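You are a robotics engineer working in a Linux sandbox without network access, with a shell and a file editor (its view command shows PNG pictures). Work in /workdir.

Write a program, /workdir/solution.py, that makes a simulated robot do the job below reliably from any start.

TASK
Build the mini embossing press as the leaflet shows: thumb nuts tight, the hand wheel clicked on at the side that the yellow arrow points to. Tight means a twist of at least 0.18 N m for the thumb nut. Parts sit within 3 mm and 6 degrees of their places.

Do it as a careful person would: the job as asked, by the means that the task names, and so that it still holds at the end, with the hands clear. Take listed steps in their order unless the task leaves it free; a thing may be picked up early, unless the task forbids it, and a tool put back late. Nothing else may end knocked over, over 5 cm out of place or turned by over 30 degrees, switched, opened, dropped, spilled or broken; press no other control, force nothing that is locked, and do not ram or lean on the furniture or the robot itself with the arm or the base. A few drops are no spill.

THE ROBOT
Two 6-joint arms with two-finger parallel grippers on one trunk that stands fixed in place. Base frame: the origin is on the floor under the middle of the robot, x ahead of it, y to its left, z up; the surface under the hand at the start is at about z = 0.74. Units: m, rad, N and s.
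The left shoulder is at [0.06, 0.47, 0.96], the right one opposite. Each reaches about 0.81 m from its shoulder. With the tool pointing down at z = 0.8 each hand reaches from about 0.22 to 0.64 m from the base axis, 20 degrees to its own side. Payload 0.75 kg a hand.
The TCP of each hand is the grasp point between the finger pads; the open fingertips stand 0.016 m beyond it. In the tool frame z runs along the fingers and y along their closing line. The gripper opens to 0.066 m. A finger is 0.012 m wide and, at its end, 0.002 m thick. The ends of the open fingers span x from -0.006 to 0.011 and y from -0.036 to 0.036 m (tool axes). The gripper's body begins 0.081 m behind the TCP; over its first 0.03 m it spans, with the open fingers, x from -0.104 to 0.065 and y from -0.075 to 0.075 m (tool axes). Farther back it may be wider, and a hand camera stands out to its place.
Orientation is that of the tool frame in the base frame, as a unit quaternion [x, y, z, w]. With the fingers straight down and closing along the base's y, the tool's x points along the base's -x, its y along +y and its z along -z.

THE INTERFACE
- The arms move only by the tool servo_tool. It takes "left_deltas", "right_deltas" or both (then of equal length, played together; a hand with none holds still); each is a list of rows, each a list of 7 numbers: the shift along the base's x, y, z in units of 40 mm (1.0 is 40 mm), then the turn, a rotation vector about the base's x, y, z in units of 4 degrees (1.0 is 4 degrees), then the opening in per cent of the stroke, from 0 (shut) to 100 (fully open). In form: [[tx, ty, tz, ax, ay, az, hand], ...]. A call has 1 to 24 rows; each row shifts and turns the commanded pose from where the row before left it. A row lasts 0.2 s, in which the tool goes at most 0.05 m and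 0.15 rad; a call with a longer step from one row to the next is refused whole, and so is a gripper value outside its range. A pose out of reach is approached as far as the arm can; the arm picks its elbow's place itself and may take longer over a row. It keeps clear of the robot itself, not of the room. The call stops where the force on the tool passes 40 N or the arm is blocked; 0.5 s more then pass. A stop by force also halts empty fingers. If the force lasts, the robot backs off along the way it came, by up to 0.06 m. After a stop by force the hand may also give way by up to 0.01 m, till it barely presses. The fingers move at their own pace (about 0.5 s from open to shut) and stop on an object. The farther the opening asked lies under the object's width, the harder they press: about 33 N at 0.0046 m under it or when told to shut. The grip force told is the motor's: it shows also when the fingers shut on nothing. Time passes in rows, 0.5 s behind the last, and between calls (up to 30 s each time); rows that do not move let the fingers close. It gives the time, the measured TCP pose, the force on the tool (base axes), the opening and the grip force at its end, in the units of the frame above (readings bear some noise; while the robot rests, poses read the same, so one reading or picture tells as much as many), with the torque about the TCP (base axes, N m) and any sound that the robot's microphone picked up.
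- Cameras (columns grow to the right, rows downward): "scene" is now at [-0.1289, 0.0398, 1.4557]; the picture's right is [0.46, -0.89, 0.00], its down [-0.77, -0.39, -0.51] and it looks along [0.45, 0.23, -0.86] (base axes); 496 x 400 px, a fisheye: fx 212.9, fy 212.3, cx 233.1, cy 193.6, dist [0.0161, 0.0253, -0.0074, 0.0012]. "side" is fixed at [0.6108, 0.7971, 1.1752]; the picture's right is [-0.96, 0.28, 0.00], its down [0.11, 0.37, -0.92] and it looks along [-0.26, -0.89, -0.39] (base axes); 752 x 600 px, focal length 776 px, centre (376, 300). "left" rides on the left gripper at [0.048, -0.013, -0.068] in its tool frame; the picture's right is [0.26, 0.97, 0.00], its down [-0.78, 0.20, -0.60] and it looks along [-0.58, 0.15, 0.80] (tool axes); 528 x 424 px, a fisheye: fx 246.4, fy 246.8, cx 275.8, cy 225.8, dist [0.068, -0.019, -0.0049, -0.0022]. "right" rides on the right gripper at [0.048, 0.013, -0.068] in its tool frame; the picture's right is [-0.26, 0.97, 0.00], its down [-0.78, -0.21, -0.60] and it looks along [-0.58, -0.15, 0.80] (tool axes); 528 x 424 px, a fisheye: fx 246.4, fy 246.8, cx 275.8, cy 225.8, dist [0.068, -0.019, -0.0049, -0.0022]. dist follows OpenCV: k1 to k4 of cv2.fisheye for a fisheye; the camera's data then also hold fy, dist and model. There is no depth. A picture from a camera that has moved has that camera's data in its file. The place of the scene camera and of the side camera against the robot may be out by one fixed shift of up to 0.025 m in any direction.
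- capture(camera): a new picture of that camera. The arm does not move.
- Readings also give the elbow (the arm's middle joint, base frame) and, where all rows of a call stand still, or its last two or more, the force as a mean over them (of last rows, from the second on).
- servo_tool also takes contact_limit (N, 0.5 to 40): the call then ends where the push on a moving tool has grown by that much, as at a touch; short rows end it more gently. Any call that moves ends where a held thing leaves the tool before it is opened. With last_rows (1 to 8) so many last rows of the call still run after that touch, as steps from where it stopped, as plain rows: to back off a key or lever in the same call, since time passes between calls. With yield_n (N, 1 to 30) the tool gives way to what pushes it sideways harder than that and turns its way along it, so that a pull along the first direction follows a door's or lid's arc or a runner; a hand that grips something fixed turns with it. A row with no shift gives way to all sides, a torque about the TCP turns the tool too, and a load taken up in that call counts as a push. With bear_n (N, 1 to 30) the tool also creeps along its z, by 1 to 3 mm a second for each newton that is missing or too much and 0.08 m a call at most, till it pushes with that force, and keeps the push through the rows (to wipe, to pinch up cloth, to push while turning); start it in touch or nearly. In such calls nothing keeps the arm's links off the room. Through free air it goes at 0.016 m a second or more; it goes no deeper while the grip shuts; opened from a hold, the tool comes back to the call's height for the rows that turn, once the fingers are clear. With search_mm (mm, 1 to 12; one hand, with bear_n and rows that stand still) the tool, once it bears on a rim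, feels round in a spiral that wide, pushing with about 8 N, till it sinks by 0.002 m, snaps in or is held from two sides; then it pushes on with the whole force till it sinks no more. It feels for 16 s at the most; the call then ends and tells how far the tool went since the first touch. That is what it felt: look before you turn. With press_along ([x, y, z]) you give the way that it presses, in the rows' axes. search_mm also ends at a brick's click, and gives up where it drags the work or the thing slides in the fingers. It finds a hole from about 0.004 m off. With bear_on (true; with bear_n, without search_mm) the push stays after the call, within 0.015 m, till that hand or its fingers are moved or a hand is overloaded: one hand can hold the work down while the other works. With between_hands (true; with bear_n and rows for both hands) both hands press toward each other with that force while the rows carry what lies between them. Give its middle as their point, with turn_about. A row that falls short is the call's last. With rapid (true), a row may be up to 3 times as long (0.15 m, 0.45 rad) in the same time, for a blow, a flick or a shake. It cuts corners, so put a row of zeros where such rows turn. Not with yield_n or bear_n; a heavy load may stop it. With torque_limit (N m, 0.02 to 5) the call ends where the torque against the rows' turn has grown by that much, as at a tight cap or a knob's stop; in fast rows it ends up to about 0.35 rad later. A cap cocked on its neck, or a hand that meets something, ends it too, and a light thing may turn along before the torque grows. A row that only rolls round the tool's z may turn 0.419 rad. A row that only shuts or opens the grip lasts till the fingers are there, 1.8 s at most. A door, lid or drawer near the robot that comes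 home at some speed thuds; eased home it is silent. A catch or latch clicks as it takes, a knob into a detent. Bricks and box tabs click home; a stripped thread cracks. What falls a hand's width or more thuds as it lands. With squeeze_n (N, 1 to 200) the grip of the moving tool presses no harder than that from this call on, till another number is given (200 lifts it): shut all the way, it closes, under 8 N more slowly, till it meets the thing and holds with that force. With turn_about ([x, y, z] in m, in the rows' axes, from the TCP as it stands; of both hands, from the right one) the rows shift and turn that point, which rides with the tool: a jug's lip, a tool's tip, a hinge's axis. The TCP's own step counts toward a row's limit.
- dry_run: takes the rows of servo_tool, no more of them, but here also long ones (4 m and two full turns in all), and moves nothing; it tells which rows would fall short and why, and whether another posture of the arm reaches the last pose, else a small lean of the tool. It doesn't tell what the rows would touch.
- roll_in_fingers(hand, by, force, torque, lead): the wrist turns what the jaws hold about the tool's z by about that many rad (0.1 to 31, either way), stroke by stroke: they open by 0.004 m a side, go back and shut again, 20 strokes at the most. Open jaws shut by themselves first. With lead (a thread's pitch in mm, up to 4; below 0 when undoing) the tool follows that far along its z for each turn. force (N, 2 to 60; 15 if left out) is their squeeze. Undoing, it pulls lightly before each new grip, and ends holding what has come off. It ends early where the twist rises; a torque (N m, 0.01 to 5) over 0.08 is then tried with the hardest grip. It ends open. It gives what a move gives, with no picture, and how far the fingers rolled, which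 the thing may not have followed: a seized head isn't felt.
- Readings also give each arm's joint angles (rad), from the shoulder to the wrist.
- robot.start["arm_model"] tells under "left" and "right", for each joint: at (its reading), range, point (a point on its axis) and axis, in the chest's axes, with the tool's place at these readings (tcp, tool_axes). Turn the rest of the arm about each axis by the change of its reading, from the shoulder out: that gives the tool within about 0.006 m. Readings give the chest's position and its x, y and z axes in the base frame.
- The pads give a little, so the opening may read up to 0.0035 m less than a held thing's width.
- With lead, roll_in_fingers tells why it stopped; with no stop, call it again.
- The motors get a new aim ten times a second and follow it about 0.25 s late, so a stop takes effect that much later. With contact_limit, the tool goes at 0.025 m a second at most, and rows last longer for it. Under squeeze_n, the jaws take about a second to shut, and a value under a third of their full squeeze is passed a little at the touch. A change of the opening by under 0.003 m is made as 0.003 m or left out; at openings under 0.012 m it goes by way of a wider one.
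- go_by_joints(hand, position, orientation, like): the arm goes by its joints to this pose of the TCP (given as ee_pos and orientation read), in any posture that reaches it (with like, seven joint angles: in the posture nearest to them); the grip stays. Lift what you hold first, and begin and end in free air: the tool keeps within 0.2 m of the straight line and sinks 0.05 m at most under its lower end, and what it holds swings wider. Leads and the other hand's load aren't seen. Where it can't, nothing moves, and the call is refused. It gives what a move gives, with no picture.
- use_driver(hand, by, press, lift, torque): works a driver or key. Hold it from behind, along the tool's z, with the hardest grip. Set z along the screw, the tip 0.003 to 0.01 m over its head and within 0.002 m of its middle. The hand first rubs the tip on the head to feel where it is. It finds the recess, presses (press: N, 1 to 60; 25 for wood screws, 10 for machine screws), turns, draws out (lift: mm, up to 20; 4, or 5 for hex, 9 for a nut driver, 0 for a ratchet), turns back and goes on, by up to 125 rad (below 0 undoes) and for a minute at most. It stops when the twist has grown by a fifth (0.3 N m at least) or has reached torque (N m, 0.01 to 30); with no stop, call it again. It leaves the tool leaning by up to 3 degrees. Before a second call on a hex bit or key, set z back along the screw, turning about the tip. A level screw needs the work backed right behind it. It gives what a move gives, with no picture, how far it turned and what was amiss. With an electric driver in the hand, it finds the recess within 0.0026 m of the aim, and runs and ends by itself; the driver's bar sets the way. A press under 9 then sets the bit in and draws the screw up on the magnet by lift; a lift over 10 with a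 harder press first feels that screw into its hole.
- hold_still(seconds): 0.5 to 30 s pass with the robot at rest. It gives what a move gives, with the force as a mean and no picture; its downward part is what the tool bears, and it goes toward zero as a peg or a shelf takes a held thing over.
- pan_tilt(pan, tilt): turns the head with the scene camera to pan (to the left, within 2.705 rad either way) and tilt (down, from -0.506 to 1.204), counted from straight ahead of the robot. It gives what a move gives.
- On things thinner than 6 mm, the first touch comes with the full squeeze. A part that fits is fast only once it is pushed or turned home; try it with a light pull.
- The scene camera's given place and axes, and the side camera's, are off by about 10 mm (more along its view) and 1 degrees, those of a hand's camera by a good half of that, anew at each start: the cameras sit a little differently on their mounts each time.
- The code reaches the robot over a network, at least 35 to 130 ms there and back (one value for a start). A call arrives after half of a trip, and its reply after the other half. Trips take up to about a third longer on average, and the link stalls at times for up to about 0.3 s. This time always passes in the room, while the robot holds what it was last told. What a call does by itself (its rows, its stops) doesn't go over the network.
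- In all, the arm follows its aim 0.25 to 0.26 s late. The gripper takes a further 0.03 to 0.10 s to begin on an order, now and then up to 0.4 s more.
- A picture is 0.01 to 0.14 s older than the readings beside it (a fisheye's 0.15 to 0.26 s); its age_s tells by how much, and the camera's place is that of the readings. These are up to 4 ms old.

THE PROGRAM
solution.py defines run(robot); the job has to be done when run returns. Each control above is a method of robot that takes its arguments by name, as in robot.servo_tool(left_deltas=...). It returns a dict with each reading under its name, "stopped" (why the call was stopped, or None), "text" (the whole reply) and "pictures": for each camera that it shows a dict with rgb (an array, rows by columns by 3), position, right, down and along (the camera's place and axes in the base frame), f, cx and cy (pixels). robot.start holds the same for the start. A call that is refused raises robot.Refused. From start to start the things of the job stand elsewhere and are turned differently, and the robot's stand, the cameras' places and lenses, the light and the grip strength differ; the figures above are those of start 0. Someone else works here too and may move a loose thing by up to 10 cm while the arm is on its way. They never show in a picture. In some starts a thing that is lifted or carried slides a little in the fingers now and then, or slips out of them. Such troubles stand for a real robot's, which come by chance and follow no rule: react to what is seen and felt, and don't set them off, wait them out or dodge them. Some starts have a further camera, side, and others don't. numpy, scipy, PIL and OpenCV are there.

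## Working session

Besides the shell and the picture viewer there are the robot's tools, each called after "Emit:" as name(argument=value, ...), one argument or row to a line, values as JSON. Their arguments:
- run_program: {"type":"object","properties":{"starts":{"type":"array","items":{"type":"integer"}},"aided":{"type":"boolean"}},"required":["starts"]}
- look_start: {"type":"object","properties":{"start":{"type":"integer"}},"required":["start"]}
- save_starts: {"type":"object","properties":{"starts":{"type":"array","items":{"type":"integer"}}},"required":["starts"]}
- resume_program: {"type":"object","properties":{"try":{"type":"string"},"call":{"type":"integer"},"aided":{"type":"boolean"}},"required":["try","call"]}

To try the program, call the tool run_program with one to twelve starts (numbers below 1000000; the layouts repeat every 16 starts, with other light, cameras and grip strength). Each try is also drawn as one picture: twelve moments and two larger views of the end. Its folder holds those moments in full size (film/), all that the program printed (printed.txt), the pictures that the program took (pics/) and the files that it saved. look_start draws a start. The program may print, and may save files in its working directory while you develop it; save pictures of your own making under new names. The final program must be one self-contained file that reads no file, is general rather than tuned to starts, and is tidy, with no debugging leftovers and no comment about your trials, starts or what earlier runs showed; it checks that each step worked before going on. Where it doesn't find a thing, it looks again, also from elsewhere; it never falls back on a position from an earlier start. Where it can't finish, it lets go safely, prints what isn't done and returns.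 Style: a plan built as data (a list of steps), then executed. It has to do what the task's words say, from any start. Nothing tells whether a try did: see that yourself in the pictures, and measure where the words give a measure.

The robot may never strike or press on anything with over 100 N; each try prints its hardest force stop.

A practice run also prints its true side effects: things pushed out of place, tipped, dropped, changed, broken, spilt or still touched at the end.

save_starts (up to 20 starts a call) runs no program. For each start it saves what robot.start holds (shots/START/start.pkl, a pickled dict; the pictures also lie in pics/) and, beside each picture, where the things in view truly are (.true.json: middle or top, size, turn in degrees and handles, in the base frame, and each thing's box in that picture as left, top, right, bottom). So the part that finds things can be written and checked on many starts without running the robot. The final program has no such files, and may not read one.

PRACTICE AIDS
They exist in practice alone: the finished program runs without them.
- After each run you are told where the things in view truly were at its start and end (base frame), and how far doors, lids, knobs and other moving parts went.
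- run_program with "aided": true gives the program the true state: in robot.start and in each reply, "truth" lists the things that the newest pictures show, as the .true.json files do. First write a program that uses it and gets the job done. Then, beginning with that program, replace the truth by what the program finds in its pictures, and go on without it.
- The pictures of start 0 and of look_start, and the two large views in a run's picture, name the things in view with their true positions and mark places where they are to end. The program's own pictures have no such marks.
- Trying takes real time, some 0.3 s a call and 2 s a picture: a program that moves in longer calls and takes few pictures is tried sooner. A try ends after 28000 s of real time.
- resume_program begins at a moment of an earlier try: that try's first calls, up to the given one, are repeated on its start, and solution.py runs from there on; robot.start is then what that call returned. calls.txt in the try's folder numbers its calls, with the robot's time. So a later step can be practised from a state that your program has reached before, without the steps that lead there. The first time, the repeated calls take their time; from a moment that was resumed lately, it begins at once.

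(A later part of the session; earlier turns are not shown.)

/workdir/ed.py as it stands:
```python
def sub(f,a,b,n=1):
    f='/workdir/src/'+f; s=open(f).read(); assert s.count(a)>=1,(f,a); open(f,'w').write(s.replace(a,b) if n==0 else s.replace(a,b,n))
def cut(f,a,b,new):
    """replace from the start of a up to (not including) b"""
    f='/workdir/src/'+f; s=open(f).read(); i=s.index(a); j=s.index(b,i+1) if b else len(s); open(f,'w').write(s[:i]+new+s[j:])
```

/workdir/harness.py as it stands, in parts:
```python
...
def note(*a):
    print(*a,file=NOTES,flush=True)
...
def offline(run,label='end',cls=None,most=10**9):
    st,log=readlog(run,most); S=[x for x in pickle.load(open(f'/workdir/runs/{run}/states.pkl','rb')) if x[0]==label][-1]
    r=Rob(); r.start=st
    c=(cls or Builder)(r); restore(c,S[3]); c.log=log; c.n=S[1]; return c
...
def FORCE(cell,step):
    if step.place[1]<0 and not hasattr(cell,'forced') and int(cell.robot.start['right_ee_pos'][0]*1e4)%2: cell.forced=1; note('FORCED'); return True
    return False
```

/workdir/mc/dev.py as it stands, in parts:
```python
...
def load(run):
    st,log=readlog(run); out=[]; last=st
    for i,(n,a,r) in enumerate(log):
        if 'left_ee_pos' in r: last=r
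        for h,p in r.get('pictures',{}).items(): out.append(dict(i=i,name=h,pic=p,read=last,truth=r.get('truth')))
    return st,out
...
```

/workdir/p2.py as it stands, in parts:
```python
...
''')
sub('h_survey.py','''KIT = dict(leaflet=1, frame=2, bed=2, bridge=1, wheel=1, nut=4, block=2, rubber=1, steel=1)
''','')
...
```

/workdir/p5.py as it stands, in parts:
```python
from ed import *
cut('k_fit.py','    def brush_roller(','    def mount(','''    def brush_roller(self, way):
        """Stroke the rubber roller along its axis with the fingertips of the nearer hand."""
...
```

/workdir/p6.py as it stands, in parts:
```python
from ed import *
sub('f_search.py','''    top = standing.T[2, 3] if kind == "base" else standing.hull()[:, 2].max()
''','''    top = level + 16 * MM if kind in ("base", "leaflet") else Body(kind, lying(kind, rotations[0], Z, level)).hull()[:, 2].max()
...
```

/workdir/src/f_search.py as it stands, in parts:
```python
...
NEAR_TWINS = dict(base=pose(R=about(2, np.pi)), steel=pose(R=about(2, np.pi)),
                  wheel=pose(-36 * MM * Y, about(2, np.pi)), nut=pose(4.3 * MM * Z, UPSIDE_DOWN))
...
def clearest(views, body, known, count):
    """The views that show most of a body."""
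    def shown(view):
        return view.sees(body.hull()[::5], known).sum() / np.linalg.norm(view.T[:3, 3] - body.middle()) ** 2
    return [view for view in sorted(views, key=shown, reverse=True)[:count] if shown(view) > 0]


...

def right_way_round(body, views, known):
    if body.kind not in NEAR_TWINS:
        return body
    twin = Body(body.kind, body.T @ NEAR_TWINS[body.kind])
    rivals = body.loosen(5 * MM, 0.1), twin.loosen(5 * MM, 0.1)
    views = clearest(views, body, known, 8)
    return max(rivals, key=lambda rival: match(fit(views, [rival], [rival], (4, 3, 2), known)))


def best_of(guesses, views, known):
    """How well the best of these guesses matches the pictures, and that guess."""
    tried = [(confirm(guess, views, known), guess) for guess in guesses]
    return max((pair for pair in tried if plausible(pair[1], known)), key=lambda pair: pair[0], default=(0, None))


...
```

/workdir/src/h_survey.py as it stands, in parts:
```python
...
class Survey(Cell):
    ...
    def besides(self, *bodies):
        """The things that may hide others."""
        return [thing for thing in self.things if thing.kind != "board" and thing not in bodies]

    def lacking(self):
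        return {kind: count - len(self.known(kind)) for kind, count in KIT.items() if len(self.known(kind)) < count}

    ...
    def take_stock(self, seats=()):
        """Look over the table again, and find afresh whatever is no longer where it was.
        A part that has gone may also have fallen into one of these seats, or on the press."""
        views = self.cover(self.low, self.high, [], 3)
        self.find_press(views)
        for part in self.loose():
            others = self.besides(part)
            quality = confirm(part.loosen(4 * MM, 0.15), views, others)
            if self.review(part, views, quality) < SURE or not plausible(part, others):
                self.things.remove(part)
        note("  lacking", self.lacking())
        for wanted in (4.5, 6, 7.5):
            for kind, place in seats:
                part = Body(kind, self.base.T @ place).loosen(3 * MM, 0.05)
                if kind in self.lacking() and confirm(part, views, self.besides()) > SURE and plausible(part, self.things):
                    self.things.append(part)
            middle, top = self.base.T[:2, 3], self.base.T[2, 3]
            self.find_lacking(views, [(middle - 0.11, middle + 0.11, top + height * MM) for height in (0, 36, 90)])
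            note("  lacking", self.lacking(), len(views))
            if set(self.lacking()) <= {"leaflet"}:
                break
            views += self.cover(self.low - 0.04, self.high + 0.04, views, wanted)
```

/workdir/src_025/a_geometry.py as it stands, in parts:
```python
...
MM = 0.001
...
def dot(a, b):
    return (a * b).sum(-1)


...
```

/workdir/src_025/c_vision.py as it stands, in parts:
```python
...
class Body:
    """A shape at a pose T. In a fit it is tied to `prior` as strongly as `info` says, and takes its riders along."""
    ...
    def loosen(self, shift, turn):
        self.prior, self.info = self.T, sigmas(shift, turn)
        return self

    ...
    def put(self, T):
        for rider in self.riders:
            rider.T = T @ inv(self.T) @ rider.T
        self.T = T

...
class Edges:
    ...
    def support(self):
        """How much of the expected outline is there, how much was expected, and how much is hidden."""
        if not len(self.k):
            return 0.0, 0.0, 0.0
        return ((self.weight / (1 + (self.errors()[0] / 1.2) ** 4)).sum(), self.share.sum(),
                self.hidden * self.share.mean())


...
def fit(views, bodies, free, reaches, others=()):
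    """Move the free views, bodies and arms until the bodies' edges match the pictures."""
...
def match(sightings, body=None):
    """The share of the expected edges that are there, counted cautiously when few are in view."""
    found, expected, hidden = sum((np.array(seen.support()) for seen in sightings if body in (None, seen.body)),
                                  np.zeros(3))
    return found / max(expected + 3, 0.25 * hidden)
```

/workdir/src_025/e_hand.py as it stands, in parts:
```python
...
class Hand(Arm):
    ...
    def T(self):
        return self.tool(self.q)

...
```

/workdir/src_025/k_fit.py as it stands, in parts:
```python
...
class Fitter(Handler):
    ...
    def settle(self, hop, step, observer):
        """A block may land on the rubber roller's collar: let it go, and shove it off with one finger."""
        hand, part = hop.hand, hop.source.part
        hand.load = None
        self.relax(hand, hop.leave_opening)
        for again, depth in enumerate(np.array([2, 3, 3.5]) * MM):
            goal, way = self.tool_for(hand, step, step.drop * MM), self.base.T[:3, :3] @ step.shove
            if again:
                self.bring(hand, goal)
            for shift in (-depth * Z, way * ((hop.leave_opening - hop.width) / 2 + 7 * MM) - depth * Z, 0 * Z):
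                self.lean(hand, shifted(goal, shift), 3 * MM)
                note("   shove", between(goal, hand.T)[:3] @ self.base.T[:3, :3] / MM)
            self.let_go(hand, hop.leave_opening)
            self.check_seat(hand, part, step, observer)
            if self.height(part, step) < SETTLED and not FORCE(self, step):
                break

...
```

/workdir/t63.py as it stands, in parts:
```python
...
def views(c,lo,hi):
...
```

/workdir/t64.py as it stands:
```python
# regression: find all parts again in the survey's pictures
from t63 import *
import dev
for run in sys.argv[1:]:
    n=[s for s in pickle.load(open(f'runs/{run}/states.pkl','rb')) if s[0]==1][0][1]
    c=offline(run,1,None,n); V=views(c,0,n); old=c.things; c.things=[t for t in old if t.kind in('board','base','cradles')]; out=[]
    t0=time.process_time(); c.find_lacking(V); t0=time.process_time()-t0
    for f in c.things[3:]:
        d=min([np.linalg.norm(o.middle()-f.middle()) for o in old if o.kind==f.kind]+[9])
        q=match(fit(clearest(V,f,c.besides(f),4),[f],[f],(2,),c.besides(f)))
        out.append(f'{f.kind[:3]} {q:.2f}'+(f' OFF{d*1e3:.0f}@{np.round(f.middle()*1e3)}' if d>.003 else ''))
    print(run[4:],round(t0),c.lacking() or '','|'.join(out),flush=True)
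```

```bash
cd /workdir; export OMP_NUM_THREADS=1; ls runs/025_start87 runs/025_start86; python - <<'E'
import pickle, numpy as np
np.set_printoptions(precision=1,suppress=True)
for run,k in (('025_start87','wheel'),('024_start71','wheel'),('025_start86','steel'),('024_start70','steel')):
    for s in pickle.load(open(f'/workdir/runs/{run}/states.pkl','rb')):
        if s[0] in (1,5,9,10,19,'end'): print(run,s[0],[(T[:3,3]*1e3,T[:3,1].round(2).tolist()) for kk,T,c in s[3]['things'] if kk==k])
E
grep -n "locate steel" runs/025_start86/notes.txt | head -4; cat src/l_press.py
```

```text
runs/025_start86:
calls.txt
film
film.png
log.pk
notes.txt
pics
printed.txt
solution.py
states.pkl

runs/025_start87:
calls.txt
film
film.png
log.pk
notes.txt
pics
printed.txt
solution.py
states.pkl
025_start87 1 [(array([ 429.5, -255.3,  775.4]), [0.01, -1.0, -0.01])]
025_start87 5 [(array([ 429.5, -255.3,  775.4]), [0.01, -1.0, -0.01])]
025_start87 end [(array([ 429.1, -255.6,  775.9]), [0.01, -1.0, -0.0])]
024_start71 1 [(array([ 428. , -218.3,  775.5]), [-0.01, 1.0, 0.0])]
024_start71 5 [(array([ 427.8, -218.3,  777.1]), [-0.01, 1.0, 0.01])]
024_start71 9 [(array([ 427.5, -217.8,  777.2]), [-0.01, 1.0, 0.01])]
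024_start71 10 [(array([ 427.5, -217.8,  777.2]), [-0.01, 1.0, 0.01])]
024_start71 19 [(array([ 427.4, -217.9,  776.9]), [-0.02, 1.0, 0.01])]
024_start71 end [(array([359. , -41. , 822.9]), [0.1, 1.0, 0.0])]
025_start86 1 [(array([ 348.7, -155.1,  760.2]), [-0.03, 1.0, -0.09])]
025_start86 5 [(array([ 348.7, -155.1,  760.2]), [-0.03, 1.0, -0.09])]
025_start86 9 [(array([ 349.6, -154.2,  763.3]), [-0.02, 1.0, -0.05])]
025_start86 10 [(array([381. ,   1.6, 822.8]), [-0.03, 1.0, -0.01])]
025_start86 19 [(array([379.4,   1.6, 822.1]), [-0.04, 1.0, -0.01])]
025_start86 end [(array([379. ,   2. , 821.8]), [-0.04, 1.0, 0.0])]
024_start70 1 [(array([ 350.2, -154.8,  765.5]), [0.0, 1.0, 0.0])]
024_start70 5 [(array([ 350.2, -154.8,  765.5]), [0.0, 1.0, 0.0])]
024_start70 9 [(array([ 350.5, -154.8,  766.6]), [0.0, 1.0, -0.01])]
024_start70 10 [(array([373.4,  -4.5, 822.7]), [0.03, 1.0, 0.01])]
024_start70 19 [(array([373.2,  -5. , 822. ]), [0.04, 1.0, 0.0])]
024_start70 end [(array([373.1,  -2.9, 822.1]), [0.03, 1.0, 0.0])]
235:  locate steel 0.82 0.82 [0.7  0.09 1.09] [ 1.3  -0.04 -1.02] False
237:  locate steel 0.87 0.87 [-0.09  0.1   0.57] [ 0.92 -0.   -0.05] False
242:  locate steel 0.86 0.86 [0.37 0.03 0.16] [ 0.76 -0.01 -0.19] False
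243:  locate steel 0.84 0.84 [-0.01 -0.02  0.05] [-0.12 -0.    0.03] False
# ---------------------------------------------------------------- moving the press, and fastening

UPRIGHT_REACH = 0.56
WRIST_TURN = 2.6
NUT_TRAVEL, PITCH = 7.3 * MM, 1 * MM
NUT_HOLD, HOLD_PLAY = np.array([2.5, 0, 13.5]) * MM, np.array([1.8, 2.5, 2.2]) * MM
NUT_OPENING, NUT_CLOSING, NUT_LIFT = 40 * MM, 14 * MM, 12 * MM
NUT_GRIPPED, FACET = 22 * MM, 0.6
LIGHT_GRIP, HARD_GRIP = 20, 200
# Twists as the wrist reads them, with its own friction of some 0.04 N m.
SNUG, TIGHT_ENOUGH, TIGHT = 0.1, 0.24, 0.3
NUT_TOP = 103
HOLD_DOWN = 14
FINGERTIP = np.array([4, 0, 16]) * MM


class Mechanic(Fitter):

    def best_stand(self, fixed):
        """The shift that best brings all studs within reach of an upright hand, and the parts in its way."""
        board, = self.known("board")
        shifts = ground([-0.18, -0.18], [0.03, 0.18], 0)[1::2, 1::2].reshape(-1, 3)
        studs = apply(self.base.T, np.c_[STUDS, np.zeros(4)] * MM) + shifts[:, None]
        spans = np.array([np.linalg.norm((studs - hand.foot(hand.error)[:3] @ np.r_[hand.shoulder, 1])[..., :2], axis=-1)
                          for hand in self.hands])
        cost = 6 * np.maximum(spans.min(0).max(1) - UPRIGHT_REACH, 0) + 0.5 * spans.mean(2).max(0) \
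            + 0.3 * np.linalg.norm(shifts, axis=1) + 0.04 * shifts.any(1)
        corners = apply(self.base.T, np.array([(i * PLATE[0], j * PLATE[1], 0) for i in SIDES for j in SIDES]))
        cost[(np.abs(apply(inv(board.T), corners + shifts[:, None])[..., :2]) > [0.16, 0.33]).any((1, 2))] += 1
        way = (np.linspace(0, 1, 8)[:, None, None] * shifts @ self.base.T[:3, :3])[..., None, :2]
        blocks = {}
        for thing in self.loose() + self.known("cradles"):
            gaps = (np.abs(apply(inv(self.base.T), thing.hull()[::3])[:, :2] - way) - PLATE).max(-1).min(-1)
            blocks[thing] = gaps.min(0) < np.minimum(gaps[0] - 2 * MM, 20 * MM)
            cost += blocks[thing] * (9 if thing in fixed else dict(nut=0.04, block=0.06, bed=0.08).get(thing.kind, 1))
        best = cost.argmin()
        return shifts[best], [thing for thing, blocked in blocks.items() if blocked[best]]

    def clear_way(self):
        """Move aside what keeps the press from its best stand. Returns the shift to that stand."""
        fixed = self.known("cradles")
        for _ in range(8):
            shift, blockers = self.best_stand(fixed)
            note("DRAW", shift, [b.kind for b in blockers], round(self.robot.t), len(self.robot.log))
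            if not blockers:
                return shift
            ghosts = [Body("base", shifted(self.base.T, shift * share)) for share in (0.5, 1)]
            stands = blockers[0].T[2, 2] > 0.9
            hops, _ = plan_hops(self, [spot for spot in resting_spots(self, blockers[0], ghosts)
                                       if spot.T[2, 2] > 0.9 or not stands])
            if hops:
                self.take(hops[0])
                self.set_down(hops[0])
            else:
                fixed.append(blockers[0])
        return self.best_stand(fixed + self.loose())[0]

    def draw_near(self, step):
        """Slide the press towards the arms."""
        shift = self.clear_way()
        if np.linalg.norm(shift) < 5 * MM:
            return
        spot = Spot(self, self.base, self.base.T, 0 * Z).charge(Spot(self, self.base, shifted(self.base.T, shift), 0 * Z).cost)
        hops, _ = cheapest_chain([[spot], [spot]], 12.0)
        if not hops:
            raise Trouble("no way to grip the base")
        hand = hops[0].hand
        self.pinch(hops[0])
        start, grasp = hand.T, inv(hand.T) @ self.base.T
        for _ in range(12):
            left = (start[:3, 3] + shift - hand.T[:3, 3]) * [1, 1, 0.5]
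            note("  drag", left / MM, between(hand.T, hand.tool(hand.want))[:3] / MM, between(start, hand.T)[3:] / DEG)
            if np.linalg.norm(left) < 6 * MM or apart(hand.T, hand.tool(hand.want))[0] > 0.09:
                break
            self.lean(hand, shifted(hand.tool(hand.want), unit(left) * np.clip(np.linalg.norm(left), 0.01, 0.04)), 6 * MM)
        self.play({hand: hand.easing()}, 2)
        self.base.put(levelled(hand.T @ grasp, self.base.T[2, 3]))
        hand.want = hand.q
        self.let_go(hand, hops[0].take_opening)
        self.locate_resting(self.inspect(self.base), self.base, 8 * MM)

    def roll(self, hand, nut, to, pace=0.4, rise=0.0, still=0, **options):
        """Turn the wrist to this angle, while its other two joints keep the fingers round the nut's axis."""
        hold = apply(inv(hand.T), nut.T[:3, 3])
        rows = hand.rows(hand.line(hand.T, backed(hand.T, rise), 6 * MM)) if rise else []
        start, turn = hand.want, hand.sense * to - hand.want[5]
        sway = hand.jacobian(start)[:2, 3:5]
        for share in eased(abs(turn) / pace):
            q = start + np.r_[np.zeros(5), turn * share]
            q[3:5] -= np.linalg.solve(sway, (apply(hand.chain(q), hold) - apply(hand.chain(start), hold))[:2])
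            rows += hand.rows([q], 2.9)
        self.play({hand: rows}, still, rapid=True, **options)

    def start_thread(self, hand, nut, step):
        """Set the nut on its stud and turn it by most of a turn, until it holds against a light pull."""
        for attempt in range(8):
            self.line_up(hand, step, rot(Z * 2.4 * attempt) @ X * 0.25 * MM * attempt)
            self.dip(hand, step, (step.travel - 2.5) * MM)
            hand.load = None
            self.roll(hand, nut, WRIST_TURN, 0.25)
            low = hand.T
            self.lean(hand, shifted(low, 5 * MM * Z), 2 * MM)
            note("  pulled", (hand.T - low)[:3, 3] / MM)
            if hand.T[2, 3] < low[2, 3] + 2.3 * MM:
                return self.leave_nut(hand, nut, step, 2 * WRIST_TURN)
            self.roll(hand, nut, -WRIST_TURN)
            hand.load = nut
            self.measure(hand, nut, None)
        raise Trouble("the nut does not take the thread")

    def screw_on(self, hop, step):
        hand = hop.hand
        wrist = hand.solve(self.tool_for(hand, step, 0))[5]
        turn = pose(R=about(2, -WRIST_TURN - hand.sense * wrist))
        hand.grasp, hand.meant = hand.grasp @ turn, hand.meant @ turn
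        hand.carry()
        self.hover(hand, step, watched=False)
        self.start_thread(hand, hop.source.part, step)
        self.seat_nut(hand, hop.source.part, step)

    def upright(self, spot):
        return spot.charge(np.where(spot.tools[..., 2, 2] < -0.999, 0, np.inf))

    def reach_nut(self, nut):
        """Bring an open hand over a nut that is on its stud, and return that hand."""
        T = levelled(nut.T, nut.T[2, 3])
        spot = self.upright(Spot(self, nut, T, NUT_LIFT * Z))
        hops, _ = cheapest_chain([[spot], [spot]], 12.0)
        if not hops:
            raise Trouble("no way to reach the nut")
        hand = hops[0].hand
        self.park(self.other(hand))
        hand.opening = NUT_OPENING
        above = hand.solve(backed(T @ hops[0].take, 25 * MM))
        self.travel(hand, np.r_[above[:5], -hand.sense * WRIST_TURN])
        return hand

    def new_hold(self, hand, nut, squeeze):
        """Centre the open fingers on a nut by a picture, and close them."""
        self.measure(hand, nut, None, (12, 8, 5, 3, 2))
        upright = turn_to(hand.T[:3, 2], -Z) @ hand.T[:3, :3]
        for attempt in self.swoops(hand, pose(nut.T[:3, 3] - upright @ NUT_HOLD, upright), NUT_LIFT * Z):
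            miss = apply(inv(hand.T), nut.T[:3, 3]) - NUT_HOLD
            note("   hold", miss / MM)
            if (np.abs(miss) < HOLD_PLAY * (1 + attempt / 6)).all():
                break
        self.relax(hand, NUT_CLOSING, squeeze)
        if hand.gap < NUT_GRIPPED:
            raise Trouble("the fingers have missed the nut")

    def leave_nut(self, hand, nut, step, turned):
        """Let go of a nut that has been turned down its stud by this angle, rise and turn the wrist back."""
        nut.T = self.seat(step, np.clip(self.height(nut, step) - PITCH * turned / (2 * np.pi), 0, NUT_TRAVEL))
        hand.opening = NUT_OPENING
        self.relax(hand, NUT_OPENING)
        self.roll(hand, nut, -WRIST_TURN, rise=NUT_LIFT, still=2)

    def run_down(self, hand, nut, step):
        """Spin a nut down until it is snug, with a grip too light to harm the thread."""
        for _ in range(16):
            self.new_hold(hand, nut, LIGHT_GRIP)
            with contextlib.suppress(Trouble):
                self.roll(hand, nut, WRIST_TURN, 0.4 if self.height(nut, step) > 1.8 * MM else 0.25, torque_limit=SNUG)
            wrist = hand.sense * hand.q[5]
            snug = wrist < WRIST_TURN - 0.1 or hand.twist > 2 * SNUG or hand.gap < NUT_GRIPPED
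            note("  stroke", self.offset(nut, step)[:3] / MM, (inv(hand.T) @ nut.T)[:3, 3] / MM, round(hand.twist, 2), round(hand.gap / MM, 1), round(hand.q[5], 2))
            self.leave_nut(hand, nut, step, wrist + WRIST_TURN)
            if snug and self.height(nut, step) < 2.5 * MM:
                return
        raise Trouble("the nut does not get snug")

    def seat_nut(self, hand, nut, step):
        self.run_down(hand, nut, step)
        self.slide(hand, backed(hand.T, NUT_LIFT))
        self.check_seat(hand, nut, step, None)
        self.mount(nut, step)

    def wring(self, hand, nut):
        """Turn a nut on, little by little, until it is tight or the twist has not grown over
        a whole facet of its rim. Returns the greatest twist that was felt for a while."""
        twists, peak = [0, 0], 0
        wrist = peak_at = hand.sense * hand.want[5]
        while peak < TIGHT and wrist < min(peak_at + FACET, WRIST_TURN) and hand.gap > NUT_GRIPPED:
            wrist += np.interp(twists[-1], (SNUG, TIGHT), (0.07, 0.025))
            self.roll(hand, nut, wrist)
            twists.append(hand.twist)
            note("  turn", round(hand.q[5], 3), round(hand.want[5] - hand.q[5], 3), round(hand.twist, 2), round(hand.gap / MM, 1), (inv(hand.T) @ nut.T)[:3, 3] / MM)
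            if np.mean(twists[-3:]) > peak:
                peak, peak_at = np.mean(twists[-3:]), wrist
        return peak

    def tighten(self, step):
        nut = min(self.base.riders, key=lambda part: apart(part.T, self.seat(step))[0])
        hand = self.reach_nut(nut)
        for _ in range(4):
            self.new_hold(hand, nut, HARD_GRIP)
            twist = self.wring(hand, nut)
            note("  wrung", round(twist, 3))
            self.leave_nut(hand, nut, step, 0)
            if twist >= TIGHT_ENOUGH:
                return self.slide(hand, backed(hand.T, NUT_LIFT))
            if twist < 1.5 * SNUG:
                self.run_down(hand, nut, step)
        raise Trouble("the nut does not get tight")

    def poise(self, hand):
        """Bring a hand's shut fingers just over a nut on the side away from the wheel.
        Returns the posture in which they would touch it, if there is one."""
        tops = apply(self.base.T, np.array([(x, y, NUT_TOP) for x, y in STUDS if y > 0]) * MM).T[..., None, None, None]
        headings, tilts, veers = np.meshgrid(np.arange(0, 360, 30) * DEG, np.arange(0, 41, 10) * DEG, [0, 0.5, 0.9])
        tools = hand.leaning(*tops, headings, tilts, hand.side * veers) @ pose(-FINGERTIP)
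        merit = np.minimum(hand.comfort(hand.solve(tools)), 0.4) - 0.3 * np.abs(tilts - 25 * DEG) - 0.05 * veers
        world, arm = self.obstacles(), Bulk(self.other(hand).bodies())
        self.set_fingers(hand, 0)
        for k in np.argsort(-merit, None)[:np.count_nonzero(merit > 0.05)]:
            tool = tools.reshape(-1, 4, 4)[k]
            above = shifted(tool, 22 * MM * Z)
            room = min(world.clearance(hand.bulk(0), above, ROOM), arm.clearance(hand.bulk(0), tool, ROOM))
            path = room > 14 * MM and self.route(hand, hand.solve(above))
            if path:
                self.follow(hand, path, 2)
                self.bring(hand, shifted(tool, 5 * MM * Z), tolerance=2 * ROUGH)
                return hand.solve(tool)
        return None

    def strain(self, *pushes):
        """Have each hand, taken to stand in the posture given with it, push with the force given with it."""
        self.play({hand: hand.rows(hand.ramp(hand.want, q + hand.give(q, force)))
                   for hand, q, force in pushes if q is not None})

    def click_on(self, hop, step):
        """Push the wheel home while the other hand holds the press down and against it.
        Listen for the click, and try the wheel with a pull."""
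        hand, wheel, other, out = hop.hand, hop.source.part, self.other(hop.hand), self.outward(step)
        self.heard = ""
        self.enter(hand, step, self.hover(hand, step))
        home = hand.solve(self.tool_for(hand, step, 0))
        stand = self.poise(other)
        note("  brace", stand)
        hand.load = None
        self.strain((hand, hand.want, 0 * Z), (other, stand, -HOLD_DOWN * Z))
        for force in np.arange(0, 26, 1.5):
            self.strain((hand, home, -out * force), (other, stand, 0.6 * out * force - HOLD_DOWN * Z))
            wheel.T = hand.T @ hand.grasp
            note("  pushed", force, self.offset(wheel, step)[:3] / MM, self.offset(wheel, step)[3:] / DEG, other.T[:3, 3] / MM)
            if self.heard or self.height(wheel, step) < -8 * MM:
                break
        home, pushed = hand.q, hand.T[:3, 3]
        self.strain((hand, hand.q, 3.5 * out), (other, stand, -HOLD_DOWN * Z))
        fast = self.heard and (hand.T[:3, 3] - pushed) @ out < 7 * MM
        note("  pulled", (hand.T[:3, 3] - pushed) / MM)
        self.strain((hand, home, -3 * out), (other, stand, -HOLD_DOWN * Z))
        note("  back", (hand.T[:3, 3] - pushed) / MM)
        self.play({hand: hand.easing(), other: other.easing()}, 2)
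        self.slide(other, shifted(other.T, 30 * MM * Z))
        if not fast:
            hand.load = wheel
            raise Trouble("the wheel does not click on")
        self.let_go(hand, hop.leave_opening)
        self.check_seat(hand, wheel, step, None)
        self.mount(wheel, step)
```

```bash
cd /workdir; export OMP_NUM_THREADS=1; cat > t93.py <<'E'
# margins of right_way_round
from t63 import *
for run in sys.argv[1:]:
    n=[s for s in pickle.load(open(f'runs/{run}/states.pkl','rb')) if s[0]==1][0][1]
    c=offline(run,1,None,n); V=views(c,0,n); out=[]
    for b in c.things:
        if b.kind in NEAR_TWINS:
            for W in (V[:21],) if b.kind!='wheel' else (V[:21],V):
                known=c.besides(b); U=clearest(W,b,known,8)
                R=[Body(b.kind,T).loosen(5*MM,.1) for T in (b.T,b.T@NEAR_TWINS[b.kind])]
                m=[match(fit(U,[r],[r],(4,3,2),known)) for r in R]
                out.append(f'{b.kind[:3]} {m[0]:.2f} {m[0]-m[1]:+.2f}' if b.kind!='nut' else f'n{m[0]-m[1]:+.2f}')
    print(run[4:],len(V),'|'.join(out),flush=True)
E
(python t93.py $(ls runs | grep -E '^024_') &  python t93.py $(ls runs | grep -E '^025_'); wait) 2>&1 | sort
```

```text
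start64 20 bas 0.92 +0.06|whe 0.93 +0.02|whe 0.93 +0.02|n+0.21|n+0.21|n+0.21|n+0.20|ste 0.81 +0.12
start65 20 bas 0.93 +0.06|whe 0.92 +0.08|whe 0.92 +0.08|n+0.20|n+0.19|n+0.23|n+0.26|ste 0.81 +0.12
start68 21 bas 0.91 +0.06|whe 0.92 +0.04|whe 0.92 +0.04|n+0.20|n+0.24|n+0.16|n+0.24|ste 0.78 +0.12
start69 20 bas 0.91 +0.05|whe 0.92 +0.01|whe 0.92 +0.01|n+0.23|n+0.25|n+0.23|n+0.20|ste 0.84 +0.12
start70 19 bas 0.90 +0.06|whe 0.90 +0.02|whe 0.90 +0.02|n+0.22|n+0.20|n+0.21|n+0.18|ste 0.84 +0.13
start71 19 bas 0.91 +0.06|whe 0.91 +0.06|whe 0.91 +0.06|n+0.23|n+0.23|n+0.22|n+0.21|ste 0.84 +0.12
start72 21 bas 0.91 +0.06|whe 0.94 +0.09|whe 0.94 +0.09|n+0.14|n+0.19|n+0.22|n+0.15|ste 0.81 +0.14
start73 21 bas 0.92 +0.06|whe 0.91 +0.01|whe 0.91 +0.01|n+0.24|n+0.23|n+0.24|n+0.24|ste 0.81 +0.12
start75 20 bas 0.90 +0.07|whe 0.91 +0.03|whe 0.91 +0.03|n+0.25|n+0.21|n+0.22|n+0.21|ste 0.83 +0.13
start76 20 bas 0.92 +0.06|whe 0.93 +0.03|whe 0.93 +0.03|n+0.21|n+0.20|n+0.24|n+0.20|ste 0.89 +0.09
start77 20 bas 0.91 +0.06|whe 0.92 +0.06|whe 0.92 +0.06|n+0.13|n+0.19|n+0.21|n+0.20|ste 0.85 +0.10
start79 18 bas 0.91 +0.05|whe 0.89 +0.04|whe 0.89 +0.04|n+0.20|n+0.18|n+0.24|n+0.15|ste 0.79 +0.11
start81 20 bas 0.88 +0.05|whe 0.92 +0.07|whe 0.92 +0.07|n+0.25|n+0.23|n+0.21|n+0.25|ste 0.81 +0.11
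start82 19 bas 0.93 +0.05|whe 0.94 +0.11|whe 0.94 +0.11|n+0.19|n+0.16|n+0.19|n+0.27|ste 0.86 +0.12
start83 20 bas 0.89 +0.06|whe 0.91 +0.06|whe 0.91 +0.06|n+0.23|n+0.24|n+0.21|n+0.18|ste 0.85 +0.11
start84 20 bas 0.93 +0.05|whe 0.94 +0.07|whe 0.94 +0.07|n+0.23|n+0.16|n+0.22|n+0.23|ste 0.84 +0.12
start86 19 bas 0.91 +0.06|whe 0.93 +0.07|whe 0.93 +0.07|n+0.24|n+0.20|n+0.21|n+0.24|ste 0.72 +0.13
start87 35 bas 0.89 +0.05|whe 0.89 -0.00|whe 0.81 -0.09|n+0.24|n+0.21|n+0.19|n+0.24|ste 0.76 +0.13
start88 33 bas 0.85 +0.05|whe 0.92 +0.09|whe 0.92 +0.11|n+0.21|n+0.19|n+0.19|n+0.24
start89 26 bas 0.92 +0.06|whe 0.93 +0.05|whe 0.93 +0.07|n+0.24|n+0.21|n+0.22|n+0.21|ste 0.81 +0.13
start90 33 bas 0.90 +0.05|whe 0.91 +0.04|whe 0.92 +0.07|n+0.23|n+0.21|n+0.25|n+0.19|ste 0.82 +0.12
start91 20 bas 0.91 +0.06|whe 0.92 +0.08|whe 0.92 +0.08|n+0.23|n+0.21|n+0.26|n+0.19|ste 0.84 +0.12
start92 19 bas 0.92 +0.05|whe 0.92 +0.10|whe 0.92 +0.10|n+0.21|n+0.19|n+0.22|n+0.21|ste 0.84 +0.10
start94 18 bas 0.92 +0.05|whe 0.95 +0.07|whe 0.95 +0.07|n+0.22|n+0.24|n+0.25|n+0.23|ste 0.85 +0.12
```

```bash
cd /workdir; export OMP_NUM_THREADS=1; cat > t93.py <<'E'
# margins of right_way_round
from t63 import *
for run in sys.argv[1:]:
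    n=[s for s in pickle.load(open(f'runs/{run}/states.pkl','rb')) if s[0]==1][0][1]
    c=offline(run,1,None,n); V=views(c,0,n); out=[]
    for b in c.things:
        if b.kind in NEAR_TWINS:
            for W in (V[:21],):
                known=c.besides(b); U=clearest(W,b,known,8)
                R=[Body(b.kind,T).loosen(5*MM,.1) for T in (b.T,b.T@NEAR_TWINS[b.kind])]
                m=np.array([[s.support()[:2] for s in fit(U,[r],[r],(4,3,2),known)] for r in R])
                e=m[...,0]-.6*m[...,1]; d=e[0]-e[1]
                out.append(f'{b.kind[:3]} {d.sum():+.0f}'+(f' {d.round()}' if b.kind=='wheel' else ''))
    print(run[4:],len(V),'|'.join(out),flush=True)
E
(python t93.py $(ls runs | grep -E '^024_') &  python t93.py $(ls runs | grep -E '^025_'); wait) 2>&1 | sort
```

```text
start64 20 bas +116|whe +21 [3. 1. 4. 2. 2. 2. 4. 2.]|nut +24|nut +28|nut +27|nut +25|ste +56
start65 20 bas +115|whe +26 [6. 3. 3. 3. 2. 3. 4. 2.]|nut +24|nut +23|nut +26|nut +37|ste +53
start68 21 bas +121|whe +22 [2. 3. 3. 5. 2. 2. 3. 2.]|nut +24|nut +34|nut +18|nut +34|ste +49
start69 20 bas +120|whe +22 [4. 3. 3. 1. 4. 4. 3. 1.]|nut +22|nut +33|nut +26|nut +23|ste +65
start70 19 bas +123|whe +24 [9. 1. 4. 2. 1. 3. 3. 0.]|nut +27|nut +26|nut +27|nut +19|ste +44
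start71 19 bas +120|whe +25 [9. 1. 3. 2. 2. 3. 3. 3.]|nut +28|nut +30|nut +28|nut +25|ste +64
start72 21 bas +117|whe +35 [9. 2. 7. 5. 4. 2. 3. 4.]|nut +13|nut +22|nut +31|nut +17|ste +56
start73 21 bas +119|whe +18 [3. 2. 4. 0. 2. 2. 1. 2.]|nut +32|nut +29|nut +33|nut +35|ste +68
start75 20 bas +124|whe +28 [5. 8. 3. 3. 1. 2. 4. 3.]|nut +36|nut +29|nut +29|nut +29|ste +59
start76 20 bas +128|whe +26 [6. 4. 3. 2. 2. 3. 2. 3.]|nut +29|nut +26|nut +33|nut +25|ste +46
start77 20 bas +116|whe +30 [3. 9. 1. 5. 5. 1. 3. 3.]|nut +12|nut +25|nut +26|nut +24|ste +44
start79 18 bas +107|whe +28 [5. 8. 3. 2. 2. 3. 2. 3.]|nut +25|nut +21|nut +39|nut +21|ste +48
start81 20 bas +112|whe +26 [ 9.  4.  4.  4.  0.  2.  3. -0.]|nut +33|nut +28|nut +26|nut +38|ste +61
start82 19 bas +116|whe +37 [9. 5. 3. 3. 3. 4. 5. 4.]|nut +22|nut +16|nut +22|nut +43|ste +49
start83 20 bas +110|whe +33 [6. 4. 4. 2. 3. 7. 3. 4.]|nut +33|nut +31|nut +21|nut +14|ste +47
start84 20 bas +118|whe +35 [9. 7. 4. 3. 2. 4. 3. 3.]|nut +29|nut +16|nut +30|nut +30|ste +62
start86 19 bas +116|whe +28 [3. 6. 4. 2. 3. 3. 4. 4.]|nut +32|nut +25|nut +24|nut +33|ste +72
start87 35 bas +112|whe -21 [-5. -4. -2. -2. -2. -3.  0. -3.]|nut +34|nut +30|nut +22|nut +34|ste +63
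start88 33 bas +116|whe +32 [7. 4. 0. 5. 2. 7. 4. 4.]|nut +21|nut +23|nut +24|nut +34
start89 26 bas +113|whe +23 [3. 3. 2. 4. 4. 3. 3. 3.]|nut +33|nut +24|nut +26|nut +24|ste +57
start90 33 bas +108|whe +25 [3. 1. 3. 3. 4. 6. 3. 3.]|nut +30|nut +27|nut +34|nut +22|ste +51
start91 20 bas +129|whe +31 [5. 8. 6. 1. 4. 2. 2. 3.]|nut +31|nut +28|nut +32|nut +24|ste +50
start92 19 bas +116|whe +30 [1. 2. 4. 4. 3. 5. 4. 8.]|nut +27|nut +23|nut +31|nut +31|ste +51
start94 18 bas +119|whe +28 [6. 0. 7. 1. 3. 4. 4. 3.]|nut +27|nut +32|nut +35|nut +30|ste +62
```

```bash
cd /workdir; export OMP_NUM_THREADS=1; cat > e7.py <<'E'
from ed import *
cut('f_search.py','def right_way_round','def best_of','''def right_way_round(body, views, known):
    """A body or its near twin: the one with more edges that are there, and fewer that are not."""
    def evidence(rival):
        sightings = fit(views, [rival], [rival.loosen(5 * MM, 0.1)], (4, 3, 2), known)
        return sum(np.dot(seen.support(), [1, -0.6, 0]) for seen in sightings)

    if body.kind not in NEAR_TWINS:
        return body
    views = clearest(views, body, known, 8)
    return max(body, Body(body.kind, body.T @ NEAR_TWINS[body.kind]), key=evidence)


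''')
sub('h_survey.py','''                self.things.remove(part)
        note("  lacking", self.lacking())''','''                self.things.remove(part)
            else:
                part.put(right_way_round(part, views, others).T)
        note("  lacking", self.lacking())''')
sub('k_fit.py',' and not FORCE(self, step)','')
E
python e7.py; python t64.py 025_start87 024_start69 024_start73 2>&1; cat dry.py; cat t87.py; cat mc/mc1.txt | grep -c .; grep NOWAY mc/mc1.txt
```

```text
start87 42  lea 0.83|fra 0.93|fra 0.91|bri 0.76|bed 0.92 OFF587@[569. 308. 768.]|bed 0.88|whe 0.91 OFF8@[ 429. -233.  776.]|nut 0.94|nut 0.94|nut 0.93|nut 0.92|blo 0.72|blo 0.64|rub 0.79|ste 0.76
start69 27  lea 0.95|fra 0.88|fra 0.86|bri 0.88|bed 0.94|bed 0.93|whe 0.91|nut 0.95|nut 0.94|nut 0.94|nut 0.93|blo 0.70|blo 0.63|rub 0.83|ste 0.86
start73 23  lea 0.98|fra 0.94|fra 0.92|bri 0.92|bed 0.88|bed 0.95|whe 0.91|nut 0.95|nut 0.93|nut 0.94|nut 0.93|blo 0.75|blo 0.74|rub 0.85|ste 0.81
from dev import *
import dev
class Dry(Builder):
    def play(self,rows,still=1,**o):
        for h,r in rows.items():
            self.robot.t+=0.2*(len(r)+still)+0.6
            assert np.isfinite(np.array(r)).all()
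            if h.opening<h.gap and not h.load and self.step.kind in('nut','wheel') and h.gap>15*MM and (h.opening>0 or getattr(h,'held',0)): h.q=np.r_[h.q[:5],h.want[5]]
            else: h.q=h.want
            h.twist=.4*(self.step.action=='tighten' or 'torque_limit' in o); h.carry()
        self.robot.log.append((0,0,collections.defaultdict(int)))
    def set_fingers(self,h,op,squeeze=200):
        h.held=op<20*MM; h.opening=op; h.gap=op if op>20*MM else (25*MM if op else getattr(self,'w',25*MM))
    def relax(self,h,op,squeeze=200):
        self.play({h:h.easing()}); self.set_fingers(h,op)
    def pinch(self,hop): self.w=hop.width-1.5*MM; Builder.pinch(self,hop)
    def snap(self,h): return None
    def measure(self,*a): pass
    def locate(self,*a): return 1
    def strain(self,*a): Builder.strain(self,*a); self.heard='snap'
    def set_down(self,hop):
        Builder.set_down(self,hop); p=hop.source.part
        if p not in self.things: p.T=hop.target.T; self.things.append(p)
    def take_stock(self,*a): pass
    def inspect(self,b): return []
def dry(c,first=1,show=False):
    L=[]
    def nt(*a):
        if a[0] in ('STEP','DRAW','TROUBLE','  brace'): L.append(a)
    dev.note=nt; globals()['note']=nt
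    c.robot.log=[]; c.robot.t=0; out=[]
    for step in PLAN[first:]:
        c.step=step; L.clear(); t=time.time()
        try: c.attempt(step)
        except Trouble as e:
            out.append(f'{step.kind} FAIL {e}'); 
            if show: print(traceback.format_exc()[-500:])
            for h in c.hands: h.load=None; h.opening=h.gap=OPEN
            if step.travel and c.loose(step.kind): c.mount(c.loose(step.kind)[0],step)
            continue
        out.append(step.kind[:3]+':'+';'.join(','.join(x[0]+x[-2:].lstrip('t') for x in a[3])+f' {a[4]:.1f}' if a[0]=='STEP' else (str(np.round(a[1][:2]*1000))+str(a[2]) if a[0]=='DRAW' else 'brace'+str(a[1] is not None)) for a in L)+(f'[{time.time()-t:.0f}s]' if time.time()-t>12 else ''))
    return '|'.join(o for o in out if len(o)>4)+f' t={c.robot.t:.0f}'
def views_of(c):
    V=[]
    for i,(k,a,r) in enumerate(c.log[:c.n]):
        if k=='capture' and a['camera'] in HANDS:
            h=c.hands[HANDS.index(a['camera'])]; v=View(r['pictures'][a['camera']],h); v.gap=OPEN; hide(v); V.append(v)
    return V
if __name__=='__main__':
  for run in sys.argv[1:]:
    run,_,label=run.partition(':'); label=int(label or 1)
    c=offline(run,label,Dry,0); del c.log
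    if run<'021':
        V=views_of(c); c.things=[t for t in c.things if t.kind!='nut']; c.things+=find('nut',4,V,c.low,c.high,c.besides())
    print(run,dry(c,label,False),resource.getrusage(0).ru_maxrss//1024,flush=True)
from dry import *
import copy
dev.note=lambda *a:None; globals()['note']=dev.note
rng=np.random.default_rng(int(sys.argv[1]))
for run in sys.argv[2:]:
    c=offline(run,1,Dry,0); del c.log; c.robot.log=[]; c.robot.t=0
    for n,step in enumerate(PLAN):
        if n<1: continue
        c.step=step
        if step.travel:
            S=copy.deepcopy(state(c))
            for trial in range(3):
                hops,_=plan_hops(c,c.targets(step)) if not trial else (hops0,0)
                if not trial: hops0=hops; k=c.things.index(hops[0].source.part) if hops else None
                if k is None: break
                part=c.things[k]; T0=part.T; board=c.known('board')[0]
                for _ in range(200):
                    d=about(2,rng.uniform(0,7))@X*rng.uniform(.05,.1); mid=Body(part.kind,T0).middle()+d
                    l=np.abs(apply(inv(board.T),mid)[:2]); R=about(2,rng.uniform(-.3,.3))@T0[:3,:3]
                    part.T=lying(part.kind,R,mid,BOARD_TOP if (l<[.16,.33]).all() else TABLE_TOP)
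                    W=Bulk([t for t in c.things if t is not part and t.kind!='board'])
                    edge=np.abs(apply(inv(board.T),part.hull())[:,:2])<[.16,.33]
                    if W.clearance(Bulk([part]),np.eye(4),.02)>=.008 and (edge.all() or not edge.all(1).any()): break
                t=time.time(); h,cost=plan_hops(c,c.targets(step))
                print(run,n,step.kind,np.round(part.middle()*1000),'NOWAY' if not h else [x.hand.name[0]+str(round(angle(x.target.T[:3,:3]@x.leave[:3,2],-Z)/DEG)) for x in h],round(cost,1),round(time.time()-t),'other' if h and h[0].source.part is not part else '',flush=True)
                if not h or cost>9: pickle.dump((run,n,state(c)),open(f'/workdir/v/noway_{run}_{n}_{trial}.pkl','wb'))
                part.T=T0
        try: c.attempt(step)
        except Trouble as e: print(run,n,'FAIL',e,flush=True); break
504
024_start68 8 block [654. -23. 751.] NOWAY 14.0 1 
024_start68 8 block [685.  56. 751.] NOWAY 14.0 1 
024_start71 10 bridge [655. -66. 764.] NOWAY 14.0 0 
024_start71 10 bridge [ 658. -119.  764.] NOWAY 14.0 0 
024_start71 10 bridge [ 656. -116.  764.] NOWAY 14.0 0 
024_start72 4 rubber [221. 134. 756.] NOWAY 14.0 46 
```

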